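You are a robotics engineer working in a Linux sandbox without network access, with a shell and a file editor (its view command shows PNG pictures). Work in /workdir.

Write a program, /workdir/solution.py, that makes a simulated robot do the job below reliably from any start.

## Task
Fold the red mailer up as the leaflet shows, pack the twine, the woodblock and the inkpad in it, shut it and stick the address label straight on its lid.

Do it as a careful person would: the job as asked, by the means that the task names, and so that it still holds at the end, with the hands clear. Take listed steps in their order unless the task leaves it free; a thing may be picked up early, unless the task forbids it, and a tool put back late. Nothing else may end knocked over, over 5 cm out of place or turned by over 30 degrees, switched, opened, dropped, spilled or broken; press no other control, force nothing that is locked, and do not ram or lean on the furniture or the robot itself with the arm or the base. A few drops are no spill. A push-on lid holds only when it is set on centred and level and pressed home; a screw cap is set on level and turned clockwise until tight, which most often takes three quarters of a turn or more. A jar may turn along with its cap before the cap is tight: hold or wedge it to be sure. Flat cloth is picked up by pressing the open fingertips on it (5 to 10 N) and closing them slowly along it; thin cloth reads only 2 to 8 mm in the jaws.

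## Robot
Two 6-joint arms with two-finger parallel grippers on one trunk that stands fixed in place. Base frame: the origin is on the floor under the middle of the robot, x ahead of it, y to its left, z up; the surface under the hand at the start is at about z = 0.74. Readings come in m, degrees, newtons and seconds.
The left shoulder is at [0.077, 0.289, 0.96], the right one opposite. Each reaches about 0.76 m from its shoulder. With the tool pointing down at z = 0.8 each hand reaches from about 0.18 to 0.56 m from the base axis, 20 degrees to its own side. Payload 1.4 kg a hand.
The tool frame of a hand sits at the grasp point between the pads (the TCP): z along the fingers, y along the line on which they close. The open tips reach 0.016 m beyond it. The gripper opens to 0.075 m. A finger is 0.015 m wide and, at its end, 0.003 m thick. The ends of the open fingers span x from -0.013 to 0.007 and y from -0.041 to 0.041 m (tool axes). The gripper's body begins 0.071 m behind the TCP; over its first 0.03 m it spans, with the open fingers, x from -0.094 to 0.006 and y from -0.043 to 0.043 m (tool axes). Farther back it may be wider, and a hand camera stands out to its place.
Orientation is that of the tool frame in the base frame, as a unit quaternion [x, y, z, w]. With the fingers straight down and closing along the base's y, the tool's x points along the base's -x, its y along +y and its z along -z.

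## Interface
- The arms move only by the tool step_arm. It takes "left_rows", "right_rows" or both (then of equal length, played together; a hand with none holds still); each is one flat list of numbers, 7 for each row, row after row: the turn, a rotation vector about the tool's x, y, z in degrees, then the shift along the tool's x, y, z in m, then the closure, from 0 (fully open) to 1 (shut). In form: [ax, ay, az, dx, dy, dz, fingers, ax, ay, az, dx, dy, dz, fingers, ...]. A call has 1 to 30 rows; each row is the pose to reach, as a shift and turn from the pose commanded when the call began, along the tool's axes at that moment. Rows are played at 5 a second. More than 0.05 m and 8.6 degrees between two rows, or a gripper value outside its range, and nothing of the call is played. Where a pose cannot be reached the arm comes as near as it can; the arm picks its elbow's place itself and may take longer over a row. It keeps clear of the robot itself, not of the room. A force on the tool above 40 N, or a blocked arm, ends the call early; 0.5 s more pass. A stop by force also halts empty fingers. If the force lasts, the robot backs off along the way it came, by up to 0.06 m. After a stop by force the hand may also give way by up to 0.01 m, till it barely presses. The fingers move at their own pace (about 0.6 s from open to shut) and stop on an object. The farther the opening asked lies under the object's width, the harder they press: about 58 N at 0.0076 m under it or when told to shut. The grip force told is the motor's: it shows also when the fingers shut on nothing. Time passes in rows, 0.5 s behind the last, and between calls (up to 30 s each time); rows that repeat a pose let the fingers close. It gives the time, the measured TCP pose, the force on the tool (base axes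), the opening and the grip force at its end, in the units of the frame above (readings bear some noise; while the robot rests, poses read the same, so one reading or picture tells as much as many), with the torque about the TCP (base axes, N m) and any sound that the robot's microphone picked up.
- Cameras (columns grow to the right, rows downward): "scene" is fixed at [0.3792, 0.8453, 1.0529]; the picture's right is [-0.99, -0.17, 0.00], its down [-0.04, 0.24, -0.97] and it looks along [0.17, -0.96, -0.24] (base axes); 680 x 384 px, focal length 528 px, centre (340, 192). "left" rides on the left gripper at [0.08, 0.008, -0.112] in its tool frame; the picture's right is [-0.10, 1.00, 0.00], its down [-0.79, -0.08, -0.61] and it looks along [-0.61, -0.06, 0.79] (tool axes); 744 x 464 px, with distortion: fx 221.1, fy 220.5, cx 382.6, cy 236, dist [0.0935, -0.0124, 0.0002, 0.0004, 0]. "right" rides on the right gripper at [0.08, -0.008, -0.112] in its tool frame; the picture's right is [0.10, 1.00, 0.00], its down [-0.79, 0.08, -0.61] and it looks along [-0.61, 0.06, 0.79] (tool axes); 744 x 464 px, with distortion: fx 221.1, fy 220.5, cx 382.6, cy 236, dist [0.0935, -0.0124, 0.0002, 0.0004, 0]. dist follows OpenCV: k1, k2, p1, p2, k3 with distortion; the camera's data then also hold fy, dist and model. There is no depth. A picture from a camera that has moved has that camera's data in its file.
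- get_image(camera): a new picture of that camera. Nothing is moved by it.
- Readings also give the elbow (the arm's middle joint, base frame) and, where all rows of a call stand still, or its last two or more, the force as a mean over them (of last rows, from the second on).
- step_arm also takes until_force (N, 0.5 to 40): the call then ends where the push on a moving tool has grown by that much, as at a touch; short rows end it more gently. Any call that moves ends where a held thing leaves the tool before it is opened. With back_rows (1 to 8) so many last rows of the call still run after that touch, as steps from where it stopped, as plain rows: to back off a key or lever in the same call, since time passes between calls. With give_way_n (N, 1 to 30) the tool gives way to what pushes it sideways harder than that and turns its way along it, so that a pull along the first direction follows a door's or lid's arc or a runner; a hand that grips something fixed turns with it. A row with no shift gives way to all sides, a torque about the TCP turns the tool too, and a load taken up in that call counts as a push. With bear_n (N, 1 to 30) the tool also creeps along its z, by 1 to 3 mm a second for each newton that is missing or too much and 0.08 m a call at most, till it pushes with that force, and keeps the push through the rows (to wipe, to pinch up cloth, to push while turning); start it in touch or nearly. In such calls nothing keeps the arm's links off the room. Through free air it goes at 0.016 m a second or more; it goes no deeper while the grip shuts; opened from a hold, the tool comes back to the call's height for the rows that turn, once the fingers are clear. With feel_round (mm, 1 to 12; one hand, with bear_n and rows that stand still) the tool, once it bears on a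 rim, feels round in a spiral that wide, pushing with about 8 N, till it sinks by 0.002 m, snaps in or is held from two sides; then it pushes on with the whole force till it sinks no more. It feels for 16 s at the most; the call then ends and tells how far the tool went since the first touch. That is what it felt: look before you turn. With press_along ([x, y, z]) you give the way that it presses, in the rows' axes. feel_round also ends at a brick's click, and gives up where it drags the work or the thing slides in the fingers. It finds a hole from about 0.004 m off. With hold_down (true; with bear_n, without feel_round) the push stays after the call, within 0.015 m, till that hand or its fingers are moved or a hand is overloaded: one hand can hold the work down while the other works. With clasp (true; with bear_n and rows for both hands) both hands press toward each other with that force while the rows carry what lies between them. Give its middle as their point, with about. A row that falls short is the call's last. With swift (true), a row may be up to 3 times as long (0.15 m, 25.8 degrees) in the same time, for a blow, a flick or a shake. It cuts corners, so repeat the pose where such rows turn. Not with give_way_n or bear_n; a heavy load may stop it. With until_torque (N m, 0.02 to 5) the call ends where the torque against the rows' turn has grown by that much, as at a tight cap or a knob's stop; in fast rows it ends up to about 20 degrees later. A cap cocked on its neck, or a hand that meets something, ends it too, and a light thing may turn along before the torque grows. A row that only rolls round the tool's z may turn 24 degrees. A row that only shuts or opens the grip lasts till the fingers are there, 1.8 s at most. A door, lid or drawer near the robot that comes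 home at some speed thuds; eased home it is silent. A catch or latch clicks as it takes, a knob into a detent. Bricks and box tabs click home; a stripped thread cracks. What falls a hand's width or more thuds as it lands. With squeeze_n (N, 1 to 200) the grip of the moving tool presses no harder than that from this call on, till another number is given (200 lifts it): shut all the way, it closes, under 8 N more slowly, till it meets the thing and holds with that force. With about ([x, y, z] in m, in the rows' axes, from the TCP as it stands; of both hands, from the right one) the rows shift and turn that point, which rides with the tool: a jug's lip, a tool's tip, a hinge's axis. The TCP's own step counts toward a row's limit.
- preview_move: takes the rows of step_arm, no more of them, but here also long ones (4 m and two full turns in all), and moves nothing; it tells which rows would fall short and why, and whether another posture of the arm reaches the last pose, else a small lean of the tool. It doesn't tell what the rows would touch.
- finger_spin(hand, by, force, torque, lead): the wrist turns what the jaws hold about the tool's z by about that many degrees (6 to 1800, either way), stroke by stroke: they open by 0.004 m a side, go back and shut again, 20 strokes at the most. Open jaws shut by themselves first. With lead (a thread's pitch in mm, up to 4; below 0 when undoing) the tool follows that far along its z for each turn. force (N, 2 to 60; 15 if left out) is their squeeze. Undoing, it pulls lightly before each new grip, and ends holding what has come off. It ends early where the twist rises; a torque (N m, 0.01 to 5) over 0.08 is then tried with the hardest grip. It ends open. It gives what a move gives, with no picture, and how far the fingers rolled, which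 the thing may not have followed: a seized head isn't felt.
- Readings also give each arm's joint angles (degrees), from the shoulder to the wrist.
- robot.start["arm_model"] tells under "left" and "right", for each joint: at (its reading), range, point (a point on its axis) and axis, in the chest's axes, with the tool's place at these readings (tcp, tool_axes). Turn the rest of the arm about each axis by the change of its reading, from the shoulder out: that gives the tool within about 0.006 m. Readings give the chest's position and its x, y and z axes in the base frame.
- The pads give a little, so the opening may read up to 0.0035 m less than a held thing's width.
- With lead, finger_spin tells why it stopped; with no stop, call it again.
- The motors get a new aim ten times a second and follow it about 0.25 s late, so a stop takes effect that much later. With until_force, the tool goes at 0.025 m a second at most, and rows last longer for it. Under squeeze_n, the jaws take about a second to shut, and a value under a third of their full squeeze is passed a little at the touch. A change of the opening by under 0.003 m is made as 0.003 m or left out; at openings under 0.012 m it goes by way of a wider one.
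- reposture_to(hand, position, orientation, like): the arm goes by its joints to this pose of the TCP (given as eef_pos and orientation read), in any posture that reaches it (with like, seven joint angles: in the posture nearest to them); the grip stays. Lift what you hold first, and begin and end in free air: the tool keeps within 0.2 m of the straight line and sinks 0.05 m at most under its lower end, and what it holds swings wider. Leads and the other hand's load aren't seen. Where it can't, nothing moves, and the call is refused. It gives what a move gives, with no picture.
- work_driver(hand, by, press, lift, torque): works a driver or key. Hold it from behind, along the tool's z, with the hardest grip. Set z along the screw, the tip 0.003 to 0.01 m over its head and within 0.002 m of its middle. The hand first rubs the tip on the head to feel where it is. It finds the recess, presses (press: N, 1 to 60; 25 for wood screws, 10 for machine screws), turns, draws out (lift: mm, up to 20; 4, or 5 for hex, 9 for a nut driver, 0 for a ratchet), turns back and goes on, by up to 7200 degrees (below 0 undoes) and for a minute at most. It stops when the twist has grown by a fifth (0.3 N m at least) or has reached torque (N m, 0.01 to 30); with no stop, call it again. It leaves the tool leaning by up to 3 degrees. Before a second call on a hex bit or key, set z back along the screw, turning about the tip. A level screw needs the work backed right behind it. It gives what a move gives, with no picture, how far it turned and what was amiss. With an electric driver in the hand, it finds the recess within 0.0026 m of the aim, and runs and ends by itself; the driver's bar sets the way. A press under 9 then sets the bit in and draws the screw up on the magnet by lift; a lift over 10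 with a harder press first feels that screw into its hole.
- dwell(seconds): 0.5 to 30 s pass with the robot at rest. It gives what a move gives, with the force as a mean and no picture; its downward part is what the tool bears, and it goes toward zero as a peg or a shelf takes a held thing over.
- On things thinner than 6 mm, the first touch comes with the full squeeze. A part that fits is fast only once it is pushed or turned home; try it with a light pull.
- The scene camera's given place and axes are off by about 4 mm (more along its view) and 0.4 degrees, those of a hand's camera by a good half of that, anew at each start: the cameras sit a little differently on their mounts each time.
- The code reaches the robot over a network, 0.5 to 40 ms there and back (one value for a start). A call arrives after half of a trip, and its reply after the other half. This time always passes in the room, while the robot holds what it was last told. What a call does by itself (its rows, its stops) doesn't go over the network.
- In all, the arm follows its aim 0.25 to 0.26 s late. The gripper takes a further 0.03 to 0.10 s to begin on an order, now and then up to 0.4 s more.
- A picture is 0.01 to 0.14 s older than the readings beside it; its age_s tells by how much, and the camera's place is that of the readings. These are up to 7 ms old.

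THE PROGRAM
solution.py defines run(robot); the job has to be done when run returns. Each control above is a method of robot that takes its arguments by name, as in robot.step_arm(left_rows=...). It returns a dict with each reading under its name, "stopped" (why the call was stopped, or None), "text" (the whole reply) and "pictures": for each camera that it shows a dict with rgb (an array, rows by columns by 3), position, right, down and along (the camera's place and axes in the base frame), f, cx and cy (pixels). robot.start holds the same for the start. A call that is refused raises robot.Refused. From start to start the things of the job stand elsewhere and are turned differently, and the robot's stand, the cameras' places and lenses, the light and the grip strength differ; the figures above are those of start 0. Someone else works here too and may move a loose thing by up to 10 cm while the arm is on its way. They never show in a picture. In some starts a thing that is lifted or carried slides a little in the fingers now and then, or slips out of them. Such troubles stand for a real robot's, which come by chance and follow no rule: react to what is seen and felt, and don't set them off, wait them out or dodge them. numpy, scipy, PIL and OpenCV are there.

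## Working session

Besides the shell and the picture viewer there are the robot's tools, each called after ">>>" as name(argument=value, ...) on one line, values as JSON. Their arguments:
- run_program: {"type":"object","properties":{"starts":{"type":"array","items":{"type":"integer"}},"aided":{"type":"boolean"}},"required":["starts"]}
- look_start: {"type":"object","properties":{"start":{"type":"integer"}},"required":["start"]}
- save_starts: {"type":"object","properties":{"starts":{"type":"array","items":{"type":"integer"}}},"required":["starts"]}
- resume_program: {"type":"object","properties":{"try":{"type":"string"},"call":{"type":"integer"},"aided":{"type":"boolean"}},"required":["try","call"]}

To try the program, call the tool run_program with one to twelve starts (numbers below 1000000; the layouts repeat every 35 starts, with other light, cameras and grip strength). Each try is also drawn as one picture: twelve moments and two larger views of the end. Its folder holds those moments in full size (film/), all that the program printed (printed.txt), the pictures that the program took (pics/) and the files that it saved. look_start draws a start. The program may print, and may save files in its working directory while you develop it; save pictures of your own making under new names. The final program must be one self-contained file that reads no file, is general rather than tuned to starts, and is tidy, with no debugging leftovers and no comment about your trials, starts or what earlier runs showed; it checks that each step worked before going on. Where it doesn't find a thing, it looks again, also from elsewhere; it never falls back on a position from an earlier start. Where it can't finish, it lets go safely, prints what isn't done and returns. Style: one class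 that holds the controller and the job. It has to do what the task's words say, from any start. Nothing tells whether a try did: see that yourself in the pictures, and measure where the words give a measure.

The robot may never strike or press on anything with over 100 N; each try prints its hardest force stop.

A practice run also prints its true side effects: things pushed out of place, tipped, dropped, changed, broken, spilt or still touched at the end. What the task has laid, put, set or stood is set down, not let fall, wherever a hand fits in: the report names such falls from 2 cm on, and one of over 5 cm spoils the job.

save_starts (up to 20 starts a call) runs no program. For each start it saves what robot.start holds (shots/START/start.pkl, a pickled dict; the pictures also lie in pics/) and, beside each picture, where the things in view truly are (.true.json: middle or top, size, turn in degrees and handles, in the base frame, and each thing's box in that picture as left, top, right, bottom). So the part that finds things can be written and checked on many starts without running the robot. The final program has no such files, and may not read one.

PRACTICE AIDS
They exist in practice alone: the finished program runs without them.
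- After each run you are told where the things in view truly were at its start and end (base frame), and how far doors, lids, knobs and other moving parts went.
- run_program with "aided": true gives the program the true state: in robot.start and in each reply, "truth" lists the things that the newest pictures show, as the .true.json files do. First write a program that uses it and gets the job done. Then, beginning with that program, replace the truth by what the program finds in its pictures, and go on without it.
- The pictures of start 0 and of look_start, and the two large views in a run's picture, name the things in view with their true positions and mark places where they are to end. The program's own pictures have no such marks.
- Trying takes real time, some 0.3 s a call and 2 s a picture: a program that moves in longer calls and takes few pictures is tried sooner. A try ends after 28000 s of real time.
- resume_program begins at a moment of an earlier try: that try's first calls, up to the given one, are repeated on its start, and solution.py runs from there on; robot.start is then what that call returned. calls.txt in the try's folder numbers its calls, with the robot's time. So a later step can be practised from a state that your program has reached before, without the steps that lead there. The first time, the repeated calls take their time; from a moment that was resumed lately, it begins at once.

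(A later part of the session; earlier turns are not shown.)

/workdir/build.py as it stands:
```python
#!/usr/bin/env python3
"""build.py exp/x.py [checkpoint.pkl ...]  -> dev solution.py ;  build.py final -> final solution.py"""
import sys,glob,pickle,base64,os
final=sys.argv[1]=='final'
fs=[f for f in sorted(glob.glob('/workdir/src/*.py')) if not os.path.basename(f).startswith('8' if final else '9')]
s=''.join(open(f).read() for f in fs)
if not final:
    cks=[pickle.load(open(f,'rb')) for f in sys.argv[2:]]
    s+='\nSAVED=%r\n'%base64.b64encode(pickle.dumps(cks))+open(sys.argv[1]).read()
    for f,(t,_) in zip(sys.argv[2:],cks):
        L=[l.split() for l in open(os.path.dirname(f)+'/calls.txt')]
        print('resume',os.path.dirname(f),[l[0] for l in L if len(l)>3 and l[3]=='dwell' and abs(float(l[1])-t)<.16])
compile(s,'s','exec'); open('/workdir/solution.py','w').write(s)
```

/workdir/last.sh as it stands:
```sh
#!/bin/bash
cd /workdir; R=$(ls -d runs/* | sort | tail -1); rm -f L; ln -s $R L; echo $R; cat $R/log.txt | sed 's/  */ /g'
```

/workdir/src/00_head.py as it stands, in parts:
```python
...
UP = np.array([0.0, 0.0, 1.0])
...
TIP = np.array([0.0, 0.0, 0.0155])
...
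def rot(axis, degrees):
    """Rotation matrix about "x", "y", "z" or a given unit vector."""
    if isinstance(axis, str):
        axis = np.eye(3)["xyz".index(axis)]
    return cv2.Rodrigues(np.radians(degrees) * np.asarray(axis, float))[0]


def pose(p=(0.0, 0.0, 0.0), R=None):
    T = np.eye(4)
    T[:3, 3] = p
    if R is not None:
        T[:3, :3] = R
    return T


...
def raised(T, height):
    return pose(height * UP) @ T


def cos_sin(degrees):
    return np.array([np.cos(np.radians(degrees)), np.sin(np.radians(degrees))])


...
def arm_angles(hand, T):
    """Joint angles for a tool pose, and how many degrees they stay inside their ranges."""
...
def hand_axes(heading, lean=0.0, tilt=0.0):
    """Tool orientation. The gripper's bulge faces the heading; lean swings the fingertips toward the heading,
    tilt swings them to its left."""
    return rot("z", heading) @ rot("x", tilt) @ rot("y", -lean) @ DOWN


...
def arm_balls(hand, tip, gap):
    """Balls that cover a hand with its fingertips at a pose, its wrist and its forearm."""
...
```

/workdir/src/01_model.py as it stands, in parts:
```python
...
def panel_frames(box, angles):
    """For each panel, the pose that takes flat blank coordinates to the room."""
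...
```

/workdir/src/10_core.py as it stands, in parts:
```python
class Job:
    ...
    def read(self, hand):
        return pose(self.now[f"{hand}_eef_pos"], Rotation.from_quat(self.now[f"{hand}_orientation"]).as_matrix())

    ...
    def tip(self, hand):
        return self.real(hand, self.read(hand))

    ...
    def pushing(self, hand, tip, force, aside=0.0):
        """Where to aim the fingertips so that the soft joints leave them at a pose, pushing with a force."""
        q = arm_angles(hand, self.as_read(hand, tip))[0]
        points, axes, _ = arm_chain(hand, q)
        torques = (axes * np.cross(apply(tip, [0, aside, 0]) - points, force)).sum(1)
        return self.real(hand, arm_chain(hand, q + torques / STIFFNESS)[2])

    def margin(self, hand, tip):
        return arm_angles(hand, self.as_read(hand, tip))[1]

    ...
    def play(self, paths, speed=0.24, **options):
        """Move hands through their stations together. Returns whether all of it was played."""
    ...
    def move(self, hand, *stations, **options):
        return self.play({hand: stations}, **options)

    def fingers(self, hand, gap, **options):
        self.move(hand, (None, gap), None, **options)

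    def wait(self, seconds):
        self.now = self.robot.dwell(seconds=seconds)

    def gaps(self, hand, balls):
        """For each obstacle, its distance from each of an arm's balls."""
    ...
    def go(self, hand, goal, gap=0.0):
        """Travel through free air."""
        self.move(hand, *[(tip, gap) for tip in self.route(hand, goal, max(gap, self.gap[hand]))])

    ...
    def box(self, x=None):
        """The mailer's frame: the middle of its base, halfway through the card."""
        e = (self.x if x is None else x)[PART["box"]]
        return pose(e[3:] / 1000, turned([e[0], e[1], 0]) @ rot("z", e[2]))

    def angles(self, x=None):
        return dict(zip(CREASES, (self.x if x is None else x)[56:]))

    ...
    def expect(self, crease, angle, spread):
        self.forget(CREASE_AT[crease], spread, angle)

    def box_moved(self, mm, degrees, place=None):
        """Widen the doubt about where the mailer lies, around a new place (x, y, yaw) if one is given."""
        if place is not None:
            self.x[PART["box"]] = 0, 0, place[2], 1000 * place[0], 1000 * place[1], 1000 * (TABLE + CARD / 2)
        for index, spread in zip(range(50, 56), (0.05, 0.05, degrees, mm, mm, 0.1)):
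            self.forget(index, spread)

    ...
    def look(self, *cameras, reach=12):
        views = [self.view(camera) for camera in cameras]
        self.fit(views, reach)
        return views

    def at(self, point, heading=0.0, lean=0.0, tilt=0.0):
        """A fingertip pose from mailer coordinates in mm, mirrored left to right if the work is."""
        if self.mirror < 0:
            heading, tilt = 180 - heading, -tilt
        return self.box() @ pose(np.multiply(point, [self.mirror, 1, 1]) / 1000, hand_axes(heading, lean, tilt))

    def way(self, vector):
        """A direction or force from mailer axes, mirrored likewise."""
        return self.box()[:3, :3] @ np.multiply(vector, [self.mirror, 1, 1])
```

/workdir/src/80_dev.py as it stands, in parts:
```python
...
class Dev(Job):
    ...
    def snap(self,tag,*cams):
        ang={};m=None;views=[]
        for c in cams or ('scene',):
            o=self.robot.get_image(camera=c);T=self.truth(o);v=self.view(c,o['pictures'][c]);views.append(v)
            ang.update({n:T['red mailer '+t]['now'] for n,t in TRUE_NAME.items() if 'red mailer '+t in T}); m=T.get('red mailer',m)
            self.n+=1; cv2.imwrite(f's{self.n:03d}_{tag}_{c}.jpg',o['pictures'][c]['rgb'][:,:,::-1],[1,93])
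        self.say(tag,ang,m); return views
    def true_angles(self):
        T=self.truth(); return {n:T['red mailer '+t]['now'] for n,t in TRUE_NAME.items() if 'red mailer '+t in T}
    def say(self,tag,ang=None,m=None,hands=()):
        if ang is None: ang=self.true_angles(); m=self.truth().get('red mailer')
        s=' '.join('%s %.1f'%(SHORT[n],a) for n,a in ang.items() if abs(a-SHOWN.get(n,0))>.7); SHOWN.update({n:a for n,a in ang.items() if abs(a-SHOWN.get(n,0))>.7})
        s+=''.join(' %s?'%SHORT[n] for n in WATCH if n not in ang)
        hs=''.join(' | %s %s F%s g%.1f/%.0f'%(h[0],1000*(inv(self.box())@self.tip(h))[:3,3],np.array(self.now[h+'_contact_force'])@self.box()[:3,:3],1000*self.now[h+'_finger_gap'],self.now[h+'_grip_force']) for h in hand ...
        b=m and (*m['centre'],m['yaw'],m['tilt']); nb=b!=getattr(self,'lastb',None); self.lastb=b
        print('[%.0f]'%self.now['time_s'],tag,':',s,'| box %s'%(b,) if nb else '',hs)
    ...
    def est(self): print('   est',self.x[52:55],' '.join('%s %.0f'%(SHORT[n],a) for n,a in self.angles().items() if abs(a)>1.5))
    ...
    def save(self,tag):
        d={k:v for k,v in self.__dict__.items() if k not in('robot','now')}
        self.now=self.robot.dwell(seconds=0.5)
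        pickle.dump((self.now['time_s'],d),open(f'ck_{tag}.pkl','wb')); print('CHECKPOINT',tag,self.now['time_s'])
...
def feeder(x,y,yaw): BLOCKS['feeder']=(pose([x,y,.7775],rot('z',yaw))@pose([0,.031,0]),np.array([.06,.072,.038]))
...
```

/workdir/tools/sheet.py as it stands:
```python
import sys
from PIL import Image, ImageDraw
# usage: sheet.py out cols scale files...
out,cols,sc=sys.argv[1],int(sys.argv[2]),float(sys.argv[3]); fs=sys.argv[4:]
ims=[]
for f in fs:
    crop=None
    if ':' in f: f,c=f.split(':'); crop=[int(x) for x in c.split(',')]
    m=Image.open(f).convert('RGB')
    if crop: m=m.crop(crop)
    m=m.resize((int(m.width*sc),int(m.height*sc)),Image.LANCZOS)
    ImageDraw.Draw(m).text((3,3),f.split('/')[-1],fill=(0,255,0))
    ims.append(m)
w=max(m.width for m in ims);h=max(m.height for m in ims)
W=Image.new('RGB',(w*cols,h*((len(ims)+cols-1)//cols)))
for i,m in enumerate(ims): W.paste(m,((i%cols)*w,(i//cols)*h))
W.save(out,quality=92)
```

View /workdir/view/a.jpg

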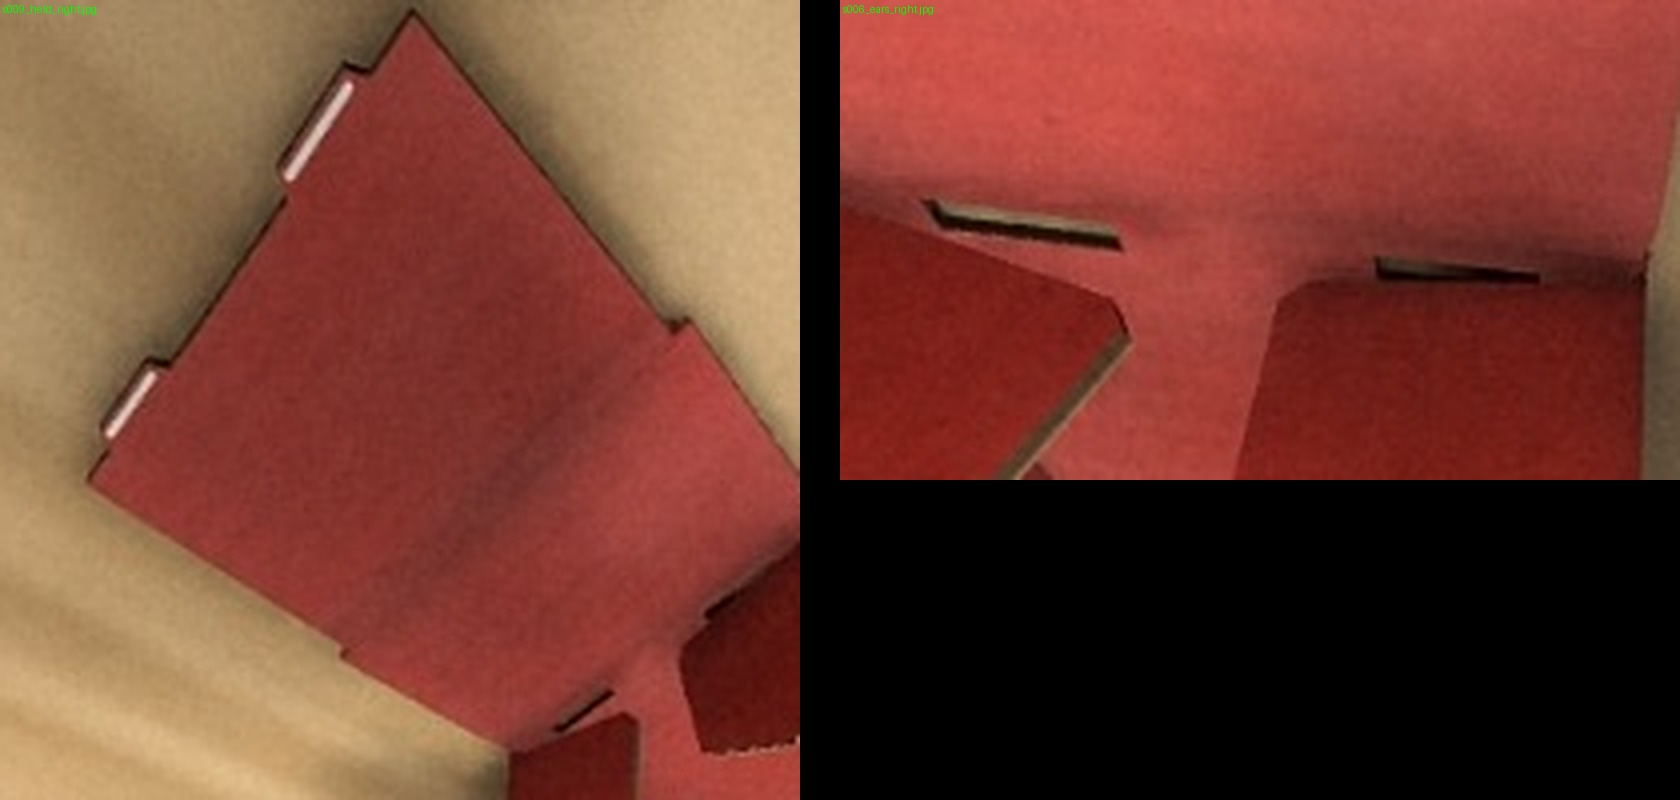

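```bash
cd /workdir && cat > exp/e20.py <<'EOF'
TAIL=1
feeder(.517,-.427,-65)
def experiment(j):
    at=j.at; j.mirror=-1; L,F='left','right'; hand=L
    j.move(F,j.pushing(F,j.tip(F),-8*UP))
    j.say('start',hands=[L])
    for g in (7.5,8,8.5,9,9.5,10):
        j.move(hand,(at([85,0,18],90,30,0),g/1000),None,None,speed=.04); j.say('g%.1f'%g,hands=[hand])
        j.move(hand,(at([85,0,6],90,30,0),g/1000),None,speed=.04); j.say('  down',hands=[hand])
        j.move(hand,(None,.014),None); j.say('  14',hands=[hand])
        j.move(hand,(at([80,0,20],90,30,0),.024),None,speed=.04); j.say('  open')
        a=j.true_angles()
        if a['left top']+a['left inner']>176: break
    j.save('side2')
EOF
python3 build.py exp/e20.py runs/039_start18/ck_side2.pkl
```

```text
resume runs/039_start18 ['226']
```

>>> resume_program(try="039_start18", call=220, aided=true)

```text
start 18: the program ran to its end; ended at 316 s after 6 calls; force stops 0; side effects: kit box right side is still touched; kit box right inner is still touched; picture: runs/042_start18/film.png
truly, at the start (base frame, m): red mailer middle [0.412, -0.105, 0.741], turned -5.0 degrees; twine middle [0.256, 0.166, 0.749], turned -22.0 degrees; red mailer inside top [0.412, -0.101, 0.743], turned -5.0 degrees; woodblock middle [0.309, 0.249, 0.749], turned 77.0 degrees; inkpad middle [0.532, 0.226, 0.749], turned -88.0 degrees; address label middle [0.517, -0.427, 0.815], turned -65.0 degrees; red mailer left lid wing middle [0.328, 0.073, 0.741], turned to 0.0 degrees (shut 90.0, open 0.0); red mailer left front ear middle [0.296, -0.18, 0.741], turned to -0.0 degrees (shut 90.0, open 0.0); red mailer front wall middle [0.405, -0.19, 0.741], turned to 0.0 degrees (shut 90.0, open 0.0); red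 mailer lid middle [0.425, 0.064, 0.741], turned to -0.0 degrees (shut 90.0, open 0.0); red mailer left back ear middle [0.309, -0.012, 0.741], turned to 0.0 degrees (shut 90.0, open 0.0); red mailer left outer wall middle [0.295, -0.095, 0.741], turned to -0.0 degrees (shut 90.0, open 0.0); red mailer tuck flap middle [0.432, 0.144, 0.741], turned to -0.0 degrees (shut 90.0, open 0.0); red mailer left wall top middle [0.262, -0.093, 0.741], turned to 0.0 degrees (shut 90.0, open 0.0); red mailer left inner wall middle [0.231, -0.09, 0.741], turned to 0.0 degrees (shut 90.0, open 0.0); red mailer back wall middle [0.419, -0.019, 0.741], turned to -0.0 degrees (shut 90.0, open 0.0)
truly, at the end (base frame, m): red mailer middle [0.405, 0.003, 0.741], turned -89.0 degrees; twine middle [0.256, 0.166, 0.749], turned -22.0 degrees; woodblock middle [0.309, 0.249, 0.749], turned 77.0 degrees; inkpad middle [0.532, 0.226, 0.749], turned -88.0 degrees; address label middle [0.517, -0.427, 0.815], turned -65.0 degrees; red mailer right inner wall middle [0.407, -0.079, 0.772], turned to 102.7 degrees (shut 90.0, open 0.0); red mailer right outer wall middle [0.407, -0.085, 0.771], turned to 90.0 degrees (shut 90.0, open 0.0); red mailer left outer wall middle [0.403, 0.092, 0.771], turned to 89.5 degrees (shut 90.0, open 0.0); red mailer left inner wall middle [0.404, 0.085, 0.772], turned to 96.3 degrees (shut 90.0, open 0.0); red mailer left front ear middle [0.37, 0.088, 0.771], turned to 89.5 degrees (shut 90.0, open 0.0); red mailer right wall top middle [0.407, -0.082, 0.8], turned to 77.6 degrees (shut 90.0, open 0.0); red mailer right front ear middle [0.373, -0.082, 0.771], turned to 89.6 degrees (shut 90.0, open 0.0); red mailer left wall top middle [0.404, 0.088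, 0.8], turned to 82.9 degrees (shut 90.0, open 0.0); red mailer right back ear middle [0.44, -0.081, 0.771], turned to 89.6 degrees (shut 90.0, open 0.0); red mailer left back ear middle [0.437, 0.089, 0.771], turned to 89.5 degrees (shut 90.0, open 0.0); red mailer front wall middle [0.347, 0.002, 0.77], turned to 86.1 degrees (shut 90.0, open 0.0)
truly, parts that move: red mailer left lid wing turns from 90 (shut) to 0 (open) degrees: 0 at the start, 0 to 3.7 on the way, 3.7 at the end; red mailer left front ear turns from 90 (shut) to 0 (open) degrees: -0 at the start, -0 to 92.6 on the way, 89.5 at the end; red mailer front wall turns from 90 (shut) to 0 (open) degrees: 0 at the start, 0 to 86.1 on the way, 86.1 at the end; red mailer lid turns from 90 (shut) to 0 (open) degrees: -0 at the start, -0 to -0 on the way, -0 at the end; red mailer left back ear turns from 90 (shut) to 0 (open) degrees: 0 at the start, 0 to 89.5 on the way, 89.5 at the end; red mailer left outer wall turns from 90 (shut) to 0 (open) degrees: -0 at the start, -0 to 90.1 on the way, 89.5 at the end; red mailer tuck flap turns from 90 (shut) to 0 (open) degrees: -0 at the start, -0 to -0 on the way, -0 at the end; red mailer left wall top turns from 90 (shut) to 0 (open) degrees: 0 at the start, 0 to 91.6 on the way, 82.9 at the end
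```

```bash
cd /workdir && ./last.sh
```

```text
runs/042_start18
[310] start : front 84.5 back 85.4 Lfe 92.3 Louter 90.0 Ltop 91.6 Linner 62.9 Rfe 89.6 Rbe 89.6 Router 90.0 Rtop 77.6 Rinner 102.8 | box (0.405, 0.004, 0.741, -89.0, 0) | l [-75. 3.9 22.9] F[ 0.2 -1.4 3.1] g27.7/1
[311] g7.5 : Lfe 89.5 Ltop 72.6 Linner 107.6 Lwing 3.7 | box (0.405, 0.003, 0.741, -89.0, 0) | l [-83.1 3.5 21.6] F[-1.8 -2.6 10.8] g9.4/11
 !![313] heard: click, click
[313] down : front 85.7 Ltop 83.6 Linner 96.9 | l [-83.8 5.7 13.3] F[-1.6 -6.6 21. ] g9.4/16
[314] 14 : Rwing 5.4 | l [-85.2 -1.8 4.1] F[ 1.5 1. -0.2] g14.0/0
[315] open : 
CHECKPOINT side2 315.6
real 10
```

```bash
cd /workdir && python3 - <<'EOF'
s=open('src/10_core.py').read()
old=s[s.index("    def at(self, point"):s.index("    def way(self")]
new='''    def at(self, point, heading=0.0, lean=0.0, tilt=0.0, frame=None):
        """A fingertip pose from mailer coordinates in mm, mirrored left to right if the work is."""
        if self.mirror < 0:
            heading, tilt = 180 - heading, -tilt
        frame = self.box() if frame is None else frame
        return frame @ pose(np.multiply(point, [self.mirror, 1, 1]) / 1000, hand_axes(heading, lean, tilt))

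    def lid(self, back, angle):
        """The lid's frame: the middle of its crease, z along the lid, y out of its outer face."""
        return panel_frames(self.box(), {"back": back, "lid": angle})["lid"] @ pose([0, 0.114, 0], rot("x", -90))

'''
open('src/10_core.py','w').write(s.replace(old,new))
EOF
cat > exp/e21.py <<'EOF'
TAIL=1
feeder(.517,-.427,-65)
def experiment(j):
    at=j.at; j.mirror=-1; L,R='left','right'
    j.move(L,(at([85,0,20],90,30,0),.02)); j.fingers(L,0.006)
    j.mirror=1
    j.move(R,(at([85,0,20],90,30,0),.014),None); j.move(R,(None,.0075),None,None); j.say('g',hands=[R])
    j.move(R,at([85,0,6],90,30,0),None,speed=.04); j.say('down',hands=[R])
    j.move(R,(j.tip(R),.025),None,raised(j.tip(R),.07))
    j.expect('back',85,1.5); j.expect('lid',3,3); j.box_moved(2,1)
    hold=lambda lid,back=0: at([58,0,68],180,60,0,lid)@pose([0,0,-back])
    j.go(R,hold(j.lid(85,3),.085),.05); j.look(L,R); j.est(); a=j.angles()
    j.move(R,hold(j.lid(a['back'],a['lid'])),speed=.1); j.fingers(R,0)
    j.move(L,(None,.025),None,raised(j.tip(L),.06))
    lid=j.lid(88,8)
    j.move(R,j.pushing(R,hold(lid),-4*UP),None); j.say('held',hands=[R]); j.expect('back',88,2); j.expect('lid',8,3)
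    j.mirror=-1
    def wing(w,r,gap,lid,off=4,u=70):
        c,s=cos_sin(w); return at([77+r*c+off*s,-r*s+off*c+gap/2,u],180,60,0,lid),gap/1000
    j.go(L,*wing(0,36,0,lid,20)); j.box_moved(2,1); j.look(L,R); j.est()
    j.save('tray')
    a=j.angles(); lid=j.lid(a['back'],a['lid'])
    j.move(L,*[wing(*s,lid) for s in((0,36,0),(30,36,20),(60,36,45),(90,34,54))],speed=.08); j.say('w90',hands=[L])
    j.move(L,*[wing(*s,lid) for s in((115,31,44),(140,28,30))],speed=.08); j.say('w140',hands=[L])
    pinch=lambda lid: at([55,0,72],180,60,0,lid)
    j.move(L,(pinch(lid),.012),None,speed=.05); j.fingers(L,0); j.say('pinch',hands=[L]); j.snap('pinch','scene',R)
    j.expect('left wing',175,3)
    j.save('pinch')
    def left(lid):
        j.mirror=-1; T=j.pushing(L,pinch(lid),-4*UP); j.mirror=1; return T
    j.mirror=1
    j.move(R,(j.tip(R),.04),None,j.tip(R)@pose([0,0,-.09]))
    j.move(L,left(lid))
    j.move(R,wing(0,62,0,lid,24,90),wing(0,36,0,lid,20),*[wing(*s,lid) for s in((0,36,0),(30,36,0),(60,34,0),(85,30,0),(102,28,0))],speed=.08); j.say('r100',hands=[R])
    lids=[j.lid(90,a) for a in (20,32,44,55)]
    j.play({L:[left(l) for l in lids],R:[wing(102,28,0,l) for l in lids]},speed=.06); j.say('lowered',hands=[L,R])
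    j.move(R,j.tip(R)@pose([0,0,-.04])); j.expect('back',90,2); j.expect('lid',55,4); j.expect('right wing',89,2); j.box_moved(4,2)
    def tuck(t,r,lid,off=4):
        c,s=cos_sin(t); p=at([20,-r*s+off*c,110+r*c+off*s],frame=lid)[:3,3]
        return pose(p,at([0,0,0],180,25,-20)[:3,:3])
    j.go(R,tuck(0,36,lids[-1],22)); j.look(L,R); j.est(); j.snap('low','scene',L,R)
    j.save('low')
EOF
python3 build.py exp/e21.py runs/042_start18/ck_side2.pkl; python3 tools/dry.py | cut -c1-200
```

```text
resume runs/042_start18 ['226']
   CLOSE[0] l {'left outer': -1, 'left top': -1, 'left inner': -1} ['experiment:787']
   CLOSE[316] l {'left front ear': -1, 'left outer': -8, 'left top': -8, 'left inner': -8} ['fingers:418']
   CLOSE[317] r {'right outer': -4, 'right top': -5, 'right inner': -5} ['experiment:789']
   CLOSE[318] r {'right front ear': 0, 'right outer': -7, 'right top': -8, 'right inner': -8} ['experiment:789']
   CLOSE[319] r {'right front ear': -4, 'right outer': -7, 'right top': -8, 'right inner': -8} ['experiment:790']
   est [-88.8 405.1   6. ] front 84 back 85 lid 3 Lfe 90 Lbe 90 Louter 90 Ltop 90 Linner 90 Rfe 90 Rbe 90 Router 90 Rtop 90 Rinner 90
   CLOSE[328] r {'lid': -5, 'tuck': -1, 'right wing': -8} ['fingers:418']
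   CLOSE[330] r {'right wing': -2} ['experiment:798']
   CLOSE[331] l {'left wing': -1} ['go:466']
   est [-88.8 405.1   6. ] front 84 back 88 lid 8 Lfe 90 Lbe 90 Louter 90 Ltop 90 Linner 90 Rfe 90 Rbe 90 Router 90 Rtop 90 Rinner 90
   CLOSE[338] l {'lid': -1, 'left wing': -2} ['experiment:808']
   CLOSE[339] l {'lid': -7, 'tuck': -4, 'left wing': -8} ['fingers:418']
   CLOSE[341] l {'lid': -7, 'tuck': -2, 'left wing': -7} ['experiment:815']
   CLOSE[345] l {'lid': -1, 'left wing': -1} ['experiment:818']
REACH right [array([ 18.,  16., 134., -14.,  38., -65.]), array([ 20.,  16., 146., -36.,  42., -67.]), array([ 22.,  23., 155., -62.,  46., -70.]), array([ 24.,  37., 159., -88.,  50., -74.])] j.play(
   est [-88.8 405.1   6. ] front 84 back 90 lid 55 Lfe 90 Lbe 90 Louter 90 Ltop 90 Linner 90 Lwing 175 Rfe 90 Rbe 90 Router 90 Rtop 90 Rinner 90 Rwing 89
dry ok 352.5999999999999
```

```bash
cd /workdir && python3 - <<'EOF'
from tools.opt import *
j.put('right',pose([.27,-.36,.93],hand_axes(40)))
for bx,by in ((.40,0),(.43,0),(.40,.08),(.44,.08),(.40,-.08),(.44,-.08)):
  j.box_moved(1,1,(bx,by,-90)); j.mirror=-1
  for lean in (60,70,80,90):
    o=[]
    for a in (5,30,55,72):
        T=j.at([55,0,72],180,lean,0,j.lid(90,a)); B=arm_balls('left',T,0); G=j.gaps('left',B)
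        o.append('%3d t%3d k%3d'%(j.margin('left',T),1000*G['table'].min(),1000*G['trunk'].min()))
    print(bx,by,lean,' | '.join(o))
EOF
```

```text
0.4 0 60  32 t102 k233 |  37 t 93 k149 |  14 t 74 k 42 | -22 t 53 k-10
0.4 0 70  22 t 74 k221 |  29 t 69 k138 |   8 t 58 k 45 | -21 t 48 k  9
0.4 0 80  13 t 47 k196 |  17 t 46 k126 |   1 t 43 k 57 | -19 t 40 k 34
0.4 0 90   7 t 23 k157 |  -1 t 24 k115 | -15 t 28 k 77 | -23 t 32 k 62
0.43 0 60  32 t102 k245 |  40 t 93 k172 |  19 t 74 k 65 | -13 t 53 k 17
0.43 0 70  22 t 74 k234 |  28 t 69 k163 |  15 t 58 k 73 | -13 t 48 k 38
0.43 0 80  12 t 47 k213 |  16 t 46 k154 |   8 t 43 k 86 | -12 t 40 k 64
0.43 0 90   6 t 23 k177 |   3 t 24 k139 |  -8 t 28 k105 | -16 t 32 k 92
0.4 0.08 60  28 t102 k233 |  31 t 93 k162 |  14 t 74 k 48 | -24 t 53 k-17
0.4 0.08 70  18 t 74 k232 |  18 t 69 k163 |  19 t 58 k 57 | -16 t 48 k  6
0.4 0.08 80   7 t 47 k232 |   7 t 46 k167 |   6 t 43 k 78 |  -4 t 40 k 36
0.4 0.08 90 -57 t 23 k220 | -32 t 24 k171 | -17 t 27 k128 | -11 t -3 k115
0.44 0.08 60  28 t102 k254 |  30 t 93 k194 |  24 t 74 k 78 | -11 t 53 k 22
0.44 0.08 70  18 t 74 k247 |  18 t 69 k193 |  19 t 58 k 91 |  -5 t 48 k 46
0.44 0.08 80   7 t 47 k240 |   7 t 46 k199 |   7 t 43 k115 |   4 t 40 k 75
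0.44 0.08 90 -57 t 23 k232 | -37 t 24 k211 | -25 t 27 k168 | -19 t -3 k155
0.4 -0.08 60  38 t102 k228 |  45 t 93 k145 |  17 t 74 k 46 | -11 t 53 k  0
0.4 -0.08 70  30 t 74 k209 |  40 t 69 k132 |   9 t 58 k 49 | -13 t 48 k 18
0.4 -0.08 80  22 t 47 k183 |  27 t 46 k121 |   1 t 43 k 61 | -14 t 40 k 41
0.4 -0.08 90  12 t 23 k158 |   2 t 24 k118 |  -9 t 28 k 83 | -17 t 32 k 68
0.44 -0.08 60  37 t102 k238 |  48 t 93 k176 |  23 t 74 k 77 |  -3 t 53 k 35
0.44 -0.08 70  28 t 74 k225 |  37 t 69 k166 |  16 t 58 k 85 |  -5 t 48 k 55
0.44 -0.08 80  20 t 47 k205 |  27 t 46 k155 |   9 t 43 k 99 |  -6 t 40 k 78
0.44 -0.08 90  16 t 23 k181 |   9 t 24 k148 |  -2 t 28 k114 |  -8 t 32 k101
```

```bash
cd /workdir && python3 - <<'EOF'
from tools.opt import *
j.put('right',pose([.27,-.36,.93],hand_axes(40)))
j.box_moved(1,1,(.40,0,-90)); j.mirror=-1
for lean in (60,80):
    for a in (5,30,55,72): print(lean,a,arm_angles('left',j.at([55,0,72],180,lean,0,j.lid(90,a))@pose(-TIP))[0])
for bx,by,yaw in ((.40,0,-90),(.42,0,-105),(.42,0,-120),(.42,0,-75),(.42,0,-60),(.42,.08,-105)):
  j.box_moved(1,1,(bx,by,yaw))
  for head,lean in ((180,60),(180,75),(0,-60),(0,-75),(0,-90)):
    o=[]
    for a in (5,30,55,72):
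        T=j.at([55,0,72],head,lean,0,j.lid(90,a)); B=arm_balls('left',T,0); G=j.gaps('left',B)
        o.append('%3d t%3d k%3d'%(j.margin('left',T),1000*G['table'].min(),1000*G['trunk'].min()))
    print(bx,by,yaw,head,lean,' | '.join(o))
EOF
```

```text
60 5 [ 16.1  27.6 107.3  15.6  34.9 -61.2]
60 30 [ 20.2  16.8 137.  -24.8  43.4 -64.2]
60 55 [ 25.2  29.3 155.8 -73.9  52.5 -72.1]
60 72 [  28.    53.8  156.8 -110.1   57.2  -80.1]
80 5 [ 10.8  33.5 118.1 -20.6  15.3 -45. ]
80 30 [ 12.8  31.  137.1 -51.6  19.7 -55.5]
80 55 [ 14.8  43.  147.6 -86.2  23.7 -68.6]
80 72 [  15.9   57.8  147.3 -108.    25.6  -78.7]
0.4 0 -90 180 60  32 t102 k233 |  37 t 93 k149 |  14 t 74 k 42 | -22 t 53 k-10
0.4 0 -90 180 75  17 t 61 k211 |  23 t 58 k132 |   5 t 50 k 50 | -20 t 44 k 21
0.4 0 -90 0 -60   9 t 84 k212 |  11 t 71 k149 |  17 t 47 k 79 |  -8 t 30 k 55
0.4 0 -90 0 -75   0 t 57 k188 |   5 t 44 k146 |  13 t 29 k111 |  -3 t 20 k 83
0.4 0 -90 0 -90 -56 t 26 k148 | -31 t 20 k141 |  -6 t 13 k135 |  -7 t 11 k114
0.42 0 -105 180 60  28 t102 k257 |  28 t 93 k207 |  28 t 74 k113 |   2 t 53 k 59
0.42 0 -105 180 75  13 t 61 k250 |  11 t 58 k218 |  10 t 50 k150 |   9 t 44 k105
0.42 0 -105 0 -60  27 t 84 k241 |  25 t 71 k216 |  23 t 47 k151 |  19 t 30 k119
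0.42 0 -105 0 -75  13 t 57 k234 |  11 t 44 k216 |   8 t 29 k176 |   7 t 20 k150
0.42 0 -105 0 -90 -64 t -2 k216 | -63 t -8 k215 | -62 t-18 k207 | -61 t-25 k186
0.42 0 -120 180 60 -18 t102 k251 |  -2 t 93 k236 |  -5 t 74 k182 |   2 t 53 k134
0.42 0 -120 180 75 -43 t 61 k243 | -41 t 58 k245 | -54 t 50 k207 | -23 t 21 k194
0.42 0 -120 0 -60 -30 t 84 k240 |  23 t 71 k239 |  15 t 47 k193 |   9 t 30 k165
0.42 0 -120 0 -75 -56 t 57 k229 | -27 t 44 k229 | -16 t 26 k225 | -29 t -1 k202
0.42 0 -120 0 -90 -89 t  8 k214 | -80 t  3 k214 | -74 t -4 k213 | -73 t-11 k212
0.42 0 -75 180 60  42 t102 k209 |  31 t 93 k121 |   7 t 74 k 25 | -23 t 53 k-27
0.42 0 -75 180 75  30 t 61 k164 |  24 t 58 k 90 |  -8 t 50 k 17 | -29 t 44 k -7
0.42 0 -75 0 -60 -13 t 84 k170 |  -5 t 71 k 99 |   1 t 47 k 38 | -20 t 30 k 19
0.42 0 -75 0 -75 -27 t 57 k134 | -12 t 44 k 96 |  -4 t 29 k 69 | -17 t 20 k 58
0.42 0 -75 0 -90 -57 t 26 k121 | -32 t 20 k112 | -15 t 13 k106 | -16 t 11 k 87
0.42 0 -60 180 60  39 t102 k163 |  25 t 93 k 97 |   7 t 74 k 14 | -18 t 53 k-47
0.42 0 -60 180 75  29 t 61 k109 |  12 t 58 k 52 | -15 t 50 k-13 | -33 t 44 k-39
0.42 0 -60 0 -60 -31 t 84 k103 | -18 t 71 k 47 | -10 t 47 k -8 | -30 t 30 k-23
0.42 0 -60 0 -75 -42 t 57 k 65 | -22 t 44 k 35 | -21 t 29 k 13 | -31 t 20 k  5
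0.42 0 -60 0 -90 -57 t 26 k 64 | -32 t 20 k 55 | -28 t 13 k 47 | -30 t 11 k 45
0.42 0.08 -105 180 60   9 t102 k264 |   5 t 93 k207 |   5 t 74 k138 |  11 t 53 k 67
0.42 0.08 -105 180 75 -14 t 61 k257 | -32 t 58 k218 | -56 t 50 k166 | -39 t 32 k151
0.42 0.08 -105 0 -60  13 t 84 k248 |  23 t 71 k226 |  16 t 47 k151 |  11 t 30 k119
0.42 0.08 -105 0 -75 -12 t 57 k240 |  10 t 44 k229 |   7 t 29 k176 |   3 t  9 k150
0.42 0.08 -105 0 -90 -64 t -4 k221 | -63 t-10 k220 | -62 t-19 k207 | -61 t-27 k186
```

```bash
cd /workdir && python3 - <<'EOF'
s=open('exp/e21.py').read()
s=s.replace("""    lid=j.lid(88,8)
    j.move(R,j.pushing""","""    j.box_moved(4,3,(.42,0,-105)); lid=j.lid(88,8)
    j.move(R,hold(j.lid(86,3)),speed=.08); j.move(R,j.pushing""")
s=s.replace("""def wing(w,r,gap,lid,off=4,u=70):
        c,s=cos_sin(w); return at([77+r*c+off*s,-r*s+off*c+gap/2,u],180,60,0,lid),gap/1000""","""def wing(w,r,gap,lid,off=4,u=70):
        c,s=cos_sin(w); T=at([77+r*c+off*s,-r*s+off*c+gap/2,u],0,-60,0,lid)
        if j.mirror>0: T[:3,:3]=at([0,0,0],180,60,0)[:3,:3]
        return T,gap/1000""")
s=s.replace("pinch=lambda lid: at([55,0,72],180,60,0,lid)","pinch=lambda lid: at([55,0,74],0,-60,0,lid)").replace("j.box_moved(2,1); j.look(L,R); j.est()\n    j.save","j.look(L,R,'scene'); j.est()\n    j.save")
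open('exp/e21.py','w').write(s)
EOF
python3 build.py exp/e21.py runs/042_start18/ck_side2.pkl; python3 tools/dry.py | cut -c1-200 | tail -n +8
```

```text
resume runs/042_start18 ['226']
   CLOSE[330] r {'lid': -9, 'tuck': -9, 'right wing': -11} ['experiment:798']
   CLOSE[331] r {'right wing': -1} ['experiment:798']
   est [-105.  420.    0.] front 84 back 88 lid 8 Lfe 90 Lbe 90 Louter 90 Ltop 90 Linner 90 Rfe 90 Rbe 90 Router 90 Rtop 90 Rinner 90
   CLOSE[340] l {'left wing': -3} ['experiment:810']
   CLOSE[341] l {'left wing': -9} ['fingers:418']
   est [-105.  420.    0.] front 84 back 90 lid 55 Lfe 90 Lbe 90 Louter 90 Ltop 90 Linner 90 Lwing 175 Rfe 90 Rbe 90 Router 90 Rtop 90 Rinner 90 Rwing 89
dry ok 353.8999999999999
```

>>> resume_program(try="042_start18", call=226, aided=true)

```text
start 18: the program ran to its end; ended at 366 s after 38 calls; force stops 0; side effects: kit box lid is still touched; kit box left dust is still touched; picture: runs/043_start18/film.png
truly, at the start (base frame, m): red mailer middle [0.412, -0.105, 0.741], turned -5.0 degrees; twine middle [0.256, 0.166, 0.749], turned -22.0 degrees; red mailer inside top [0.412, -0.101, 0.743], turned -5.0 degrees; woodblock middle [0.309, 0.249, 0.749], turned 77.0 degrees; inkpad middle [0.532, 0.226, 0.749], turned -88.0 degrees; address label middle [0.517, -0.427, 0.815], turned -65.0 degrees; red mailer left lid wing middle [0.328, 0.073, 0.741], turned to 0.0 degrees (shut 90.0, open 0.0); red mailer left front ear middle [0.296, -0.18, 0.741], turned to -0.0 degrees (shut 90.0, open 0.0); red mailer front wall middle [0.405, -0.19, 0.741], turned to 0.0 degrees (shut 90.0, open 0.0); red mailer lid middle [0.425, 0.064, 0.741], turned to -0.0 degrees (shut 90.0, open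 0.0); red mailer left back ear middle [0.309, -0.012, 0.741], turned to 0.0 degrees (shut 90.0, open 0.0); red mailer left outer wall middle [0.295, -0.095, 0.741], turned to -0.0 degrees (shut 90.0, open 0.0); red mailer tuck flap middle [0.432, 0.144, 0.741], turned to -0.0 degrees (shut 90.0, open 0.0); red mailer left wall top middle [0.262, -0.093, 0.741], turned to 0.0 degrees (shut 90.0, open 0.0); red mailer left inner wall middle [0.231, -0.09, 0.741], turned to 0.0 degrees (shut 90.0, open 0.0); red mailer back wall middle [0.419, -0.019, 0.741], turned to -0.0 degrees (shut 90.0, open 0.0)
truly, at the end (base frame, m): red mailer middle [0.401, -0.003, 0.744], turned -102.0 degrees; twine middle [0.256, 0.166, 0.749], turned -22.0 degrees; red mailer inside top [0.405, -0.004, 0.745], turned -102.0 degrees; woodblock middle [0.309, 0.249, 0.749], turned 77.0 degrees; inkpad middle [0.532, 0.226, 0.749], turned -88.0 degrees; address label middle [0.517, -0.427, 0.815], turned -65.0 degrees; red mailer left lid wing middle [0.422, 0.052, 0.831], turned to 172.0 degrees (shut 90.0, open 0.0); red mailer tuck flap middle [0.351, 0.012, 0.883], turned to -2.2 degrees (shut 90.0, open 0.0); red mailer left wall top middle [0.42, 0.082, 0.8], turned to 83.1 degrees (shut 90.0, open 0.0); red mailer left inner wall middle [0.419, 0.077, 0.772], turned to 96.2 degrees (shut 90.0, open 0.0); red mailer left outer wall middle [0.421, 0.084, 0.771], turned to 89.6 degrees (shut 90.0, open 0.0); red mailer lid middle [0.413, -0.003, 0.834], turned to 52.1 degrees (shut 90.0, open 0.0); red mailer left front ear middle [0.389, 0.088, 0.769], turned to 89.5 degrees (shut 90.0, open 0.0); red mailer right lid wing middle [0.383, -0.076, 0.82], turned to 87.9 degrees (shut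 90.0, open 0.0); red mailer front wall middle [0.346, 0.01, 0.772], turned to 89.5 degrees (shut 90.0, open 0.0); red mailer back wall middle [0.456, -0.014, 0.773], turned to 91.3 degrees (shut 90.0, open 0.0)
truly, parts that move: red mailer left lid wing turns from 90 (shut) to 0 (open) degrees: 0 at the start, 0 to 172 on the way, 172 at the end; red mailer left front ear turns from 90 (shut) to 0 (open) degrees: -0 at the start, -0 to 92.3 on the way, 89.5 at the end; red mailer front wall turns from 90 (shut) to 0 (open) degrees: 0 at the start, 0 to 89.5 on the way, 89.5 at the end; red mailer lid turns from 90 (shut) to 0 (open) degrees: -0 at the start, -0 to 52.1 on the way, 52.1 at the end; red mailer left back ear turns from 90 (shut) to 0 (open) degrees: 0 at the start, 0 to 0 on the way, 0 at the end; red mailer left outer wall turns from 90 (shut) to 0 (open) degrees: -0 at the start, -0 to 90.1 on the way, 89.6 at the end; red mailer tuck flap turns from 90 (shut) to 0 (open) degrees: -0 at the start, -2.2 to -0 on the way, -2.2 at the end; red mailer left wall top turns from 90 (shut) to 0 (open) degrees: 0 at the start, 0 to 91.6 on the way, 83.1 at the end
```

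```bash
cd /workdir && ./last.sh; python3 tools/sheet.py view/a.jpg 3 0.8 L/s*.jpg
```

```text
runs/043_start18
[320] g : front 86.7 back 86.6 Lfe 89.5 Louter 89.7 Ltop 83.5 Linner 97.0 Rfe 89.5 Rbe 89.5 Router 89.8 Rtop 77.9 Rinner 102.4 | box (0.405, 0.004, 0.742, -89.0, 0) | r [86.5 -8.1 14.4] F[ 1.1 -1.6 0.6] g9.4/12
 !![322] heard: click, click
[322] down : front 87.6 Lwing 3.7 Rtop 81.0 Rinner 99.5 | box (0.405, 0.005, 0.742, -89.0, 0) | r [87.3 -6. 7.9] F[ 1.8 -5.2 21.7] g9.0/32
 est [-88.7 406.9 6.5] front 85 back 89 lid 3 Lfe 90 Lbe 90 Louter 90 Ltop 90 Linner 90 Rfe 90 Rbe 90 Router 90 Rtop 90 Rinner 90
[335] held : front 89.2 lid 3.6 tuck -2.2 Linner 96.2 Rtop 80.1 Rwing 3.8 | box (0.409, -0.002, 0.742, -104.0, 0) | r [ 61.1 43.2 117.5] F[-1.1 2. 3.5] g2.0/57
 est [-104.3 409.7 -2.9] front 88 back 90 lid 3 Lfe 90 Lbe 90 Louter 90 Ltop 90 Linner 90 Rfe 90 Rbe 90 Router 90 Rtop 90 Rinner 90
CHECKPOINT tray 345.4
[347] w90 : Lwing 85.8 Rwing 4.6 | box (0.403, 0.001, 0.742, -102.0, 0) | l [-83.9 41.5 120.4] F[-3.4 3.9 -1.8] g54.2/0
[348] w140 : Lwing 131.4 | box (0.408, -0.001, 0.742, -104.0, 1) | l [-59. 41.7 119. ] F[-2.8 6. -1.7] g30.4/0
[351] pinch : lid 2.7 Lwing 172.0 | box (0.407, -0.002, 0.742, -103.0, 0) | l [-57.4 48.4 120.4] F[-1.2 -4.7 0.7] g4.7/57
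[351] pinch : 
CHECKPOINT pinch 351.6
[357] r100 : lid 1.7 Rwing 90.9 | box (0.406, -0.004, 0.742, -102.0, 0) | r [ 80.8 20.8 117.1] F[ 4. -3.4 0.8] g0.0/43
[359] lowered : lid 52.1 Rwing 89.3 | box (0.402, -0.002, 0.743, -102.0, 1) | l [-57.8 -5.4 93.2] F[-1.7 1.1 2.5] g4.3/57 | r [ 81.5 -23. 69.5] F[ 0.8 -0.1 1.7] g0.0/44
 est [-101.7 403.3 -3.3] front 88 back 90 lid 55 Lfe 90 Lbe 90 Louter 90 Ltop 90 Linner 90 Lwing 175 Rfe 90 Rbe 90 Router 89 Rtop 90 Rinner 90 Rwing 89
[364] low : back 91.3 Rwing 87.9 | box (0.402, -0.003, 0.744, -102.0, 1) 
CHECKPOINT low 365.7
real 79
```

View /workdir/view/a.jpg

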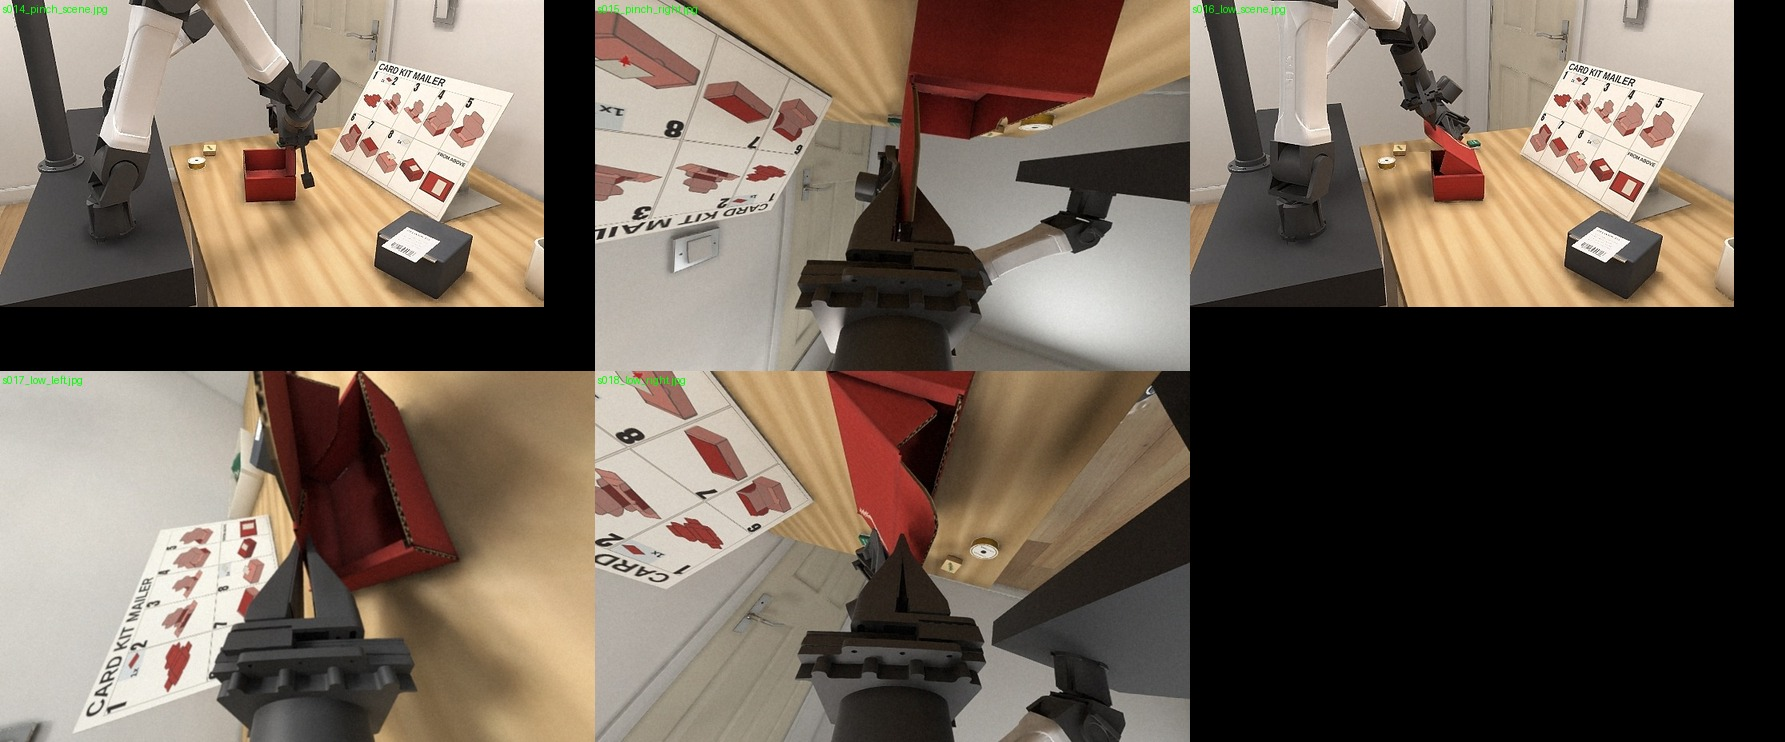

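```bash
cd /workdir && cat > exp/e22.py <<'EOF'
TAIL=1
feeder(.517,-.427,-65)
def experiment(j):
    at=j.at; L,R='left','right'
    pinch=lambda lid: at([55,0,74],0,-60,0,lid)
    def left(lid,f=0):
        j.mirror=-1; T=j.pushing(L,pinch(lid),-4*UP+f*lid[:3,2]); j.mirror=1; return T
    j.mirror=1
    def tuck(t,r,lid,off=4,f=0):
        c,s=cos_sin(t); p=at([10,-r*s+off*c,110+r*c+off*s],frame=lid)[:3,3]
        return j.pushing(R,pose(p,at([0,0,0],180,25,-20)[:3,:3]),-f*lid[:3,:3]@[0,c,s])
    lid=j.lid(91,53)
    for t,r in ((0,36),(35,36),(70,34),(95,32),(114,30)):
        j.play({L:[left(lid,5*t/114)],R:[tuck(t,r,lid,4,4.5)]},speed=.06); j.say('t%d'%t,hands=[L,R])
    for a in (62,68,73):
        lid=j.lid(91,a); j.play({L:[left(lid,5)],R:[tuck(114,30,lid,4,4.5)]},speed=.04); j.say('a%d'%a,hands=[L,R])
    j.snap('in','scene',L)
    j.move(R,pose(j.way([0,-.025,.015]))@j.tip(R),pose(j.way([0,-.025,.07]))@j.tip(R)); j.say('off')
    top=lambda a,off=0,u=92: pose(at([20,2+off,u],frame=j.lid(90,a))[:3,3],at([0,0,0],180,25,0)[:3,:3])
    j.move(R,top(72,10),top(72),speed=.1); j.say('top')
    j.move(L,(j.tip(L),.012),None,j.tip(L)@pose([0,0,-.06]),speed=.06); j.say('out')
    j.move(R,top(80),top(90),j.pushing(R,top(91),-4*UP),speed=.05); j.say('pressed',hands=[R]); j.wait(4)
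    j.move(R,top(90,40),speed=.05); j.say('free'); j.wait(5); j.snap('shut','scene',L,R)
    j.expect('lid',90,3); j.expect('tuck',90,1); j.expect('left wing',95,1)
    j.save('shut')
EOF
python3 build.py exp/e22.py runs/043_start18/ck_low.pkl; python3 tools/dry.py | cut -c1-200
```

```text
resume runs/043_start18 ['264']
   CLOSE[367] r {'tuck': -1} ['experiment:796']
   CLOSE[368] r {'tuck': -13} ['experiment:796']
   CLOSE[369] r {'tuck': -14} ['experiment:796']
   CLOSE[369] r {'tuck': -14} ['experiment:796']
   CLOSE[370] r {'lid': -1, 'tuck': -18} ['experiment:798']
   CLOSE[371] r {'lid': 0, 'tuck': -17} ['experiment:798']
   CLOSE[372] r {'tuck': -18} ['experiment:798']
   CLOSE[373] r {'tuck': -12} ['experiment:800']
   CLOSE[374] r {'lid': -5, 'tuck': -10} ['experiment:802']
   CLOSE[376] l {'left front ear': 0, 'left outer': -4, 'left top': -4, 'left inner': 0} ['experiment:803']
   CLOSE[378] r {'lid': -17, 'tuck': -18} ['experiment:804']
   CLOSE[379] r {'lid': -12, 'tuck': -18} ['experiment:805']
dry ok 380.59999999999985
```

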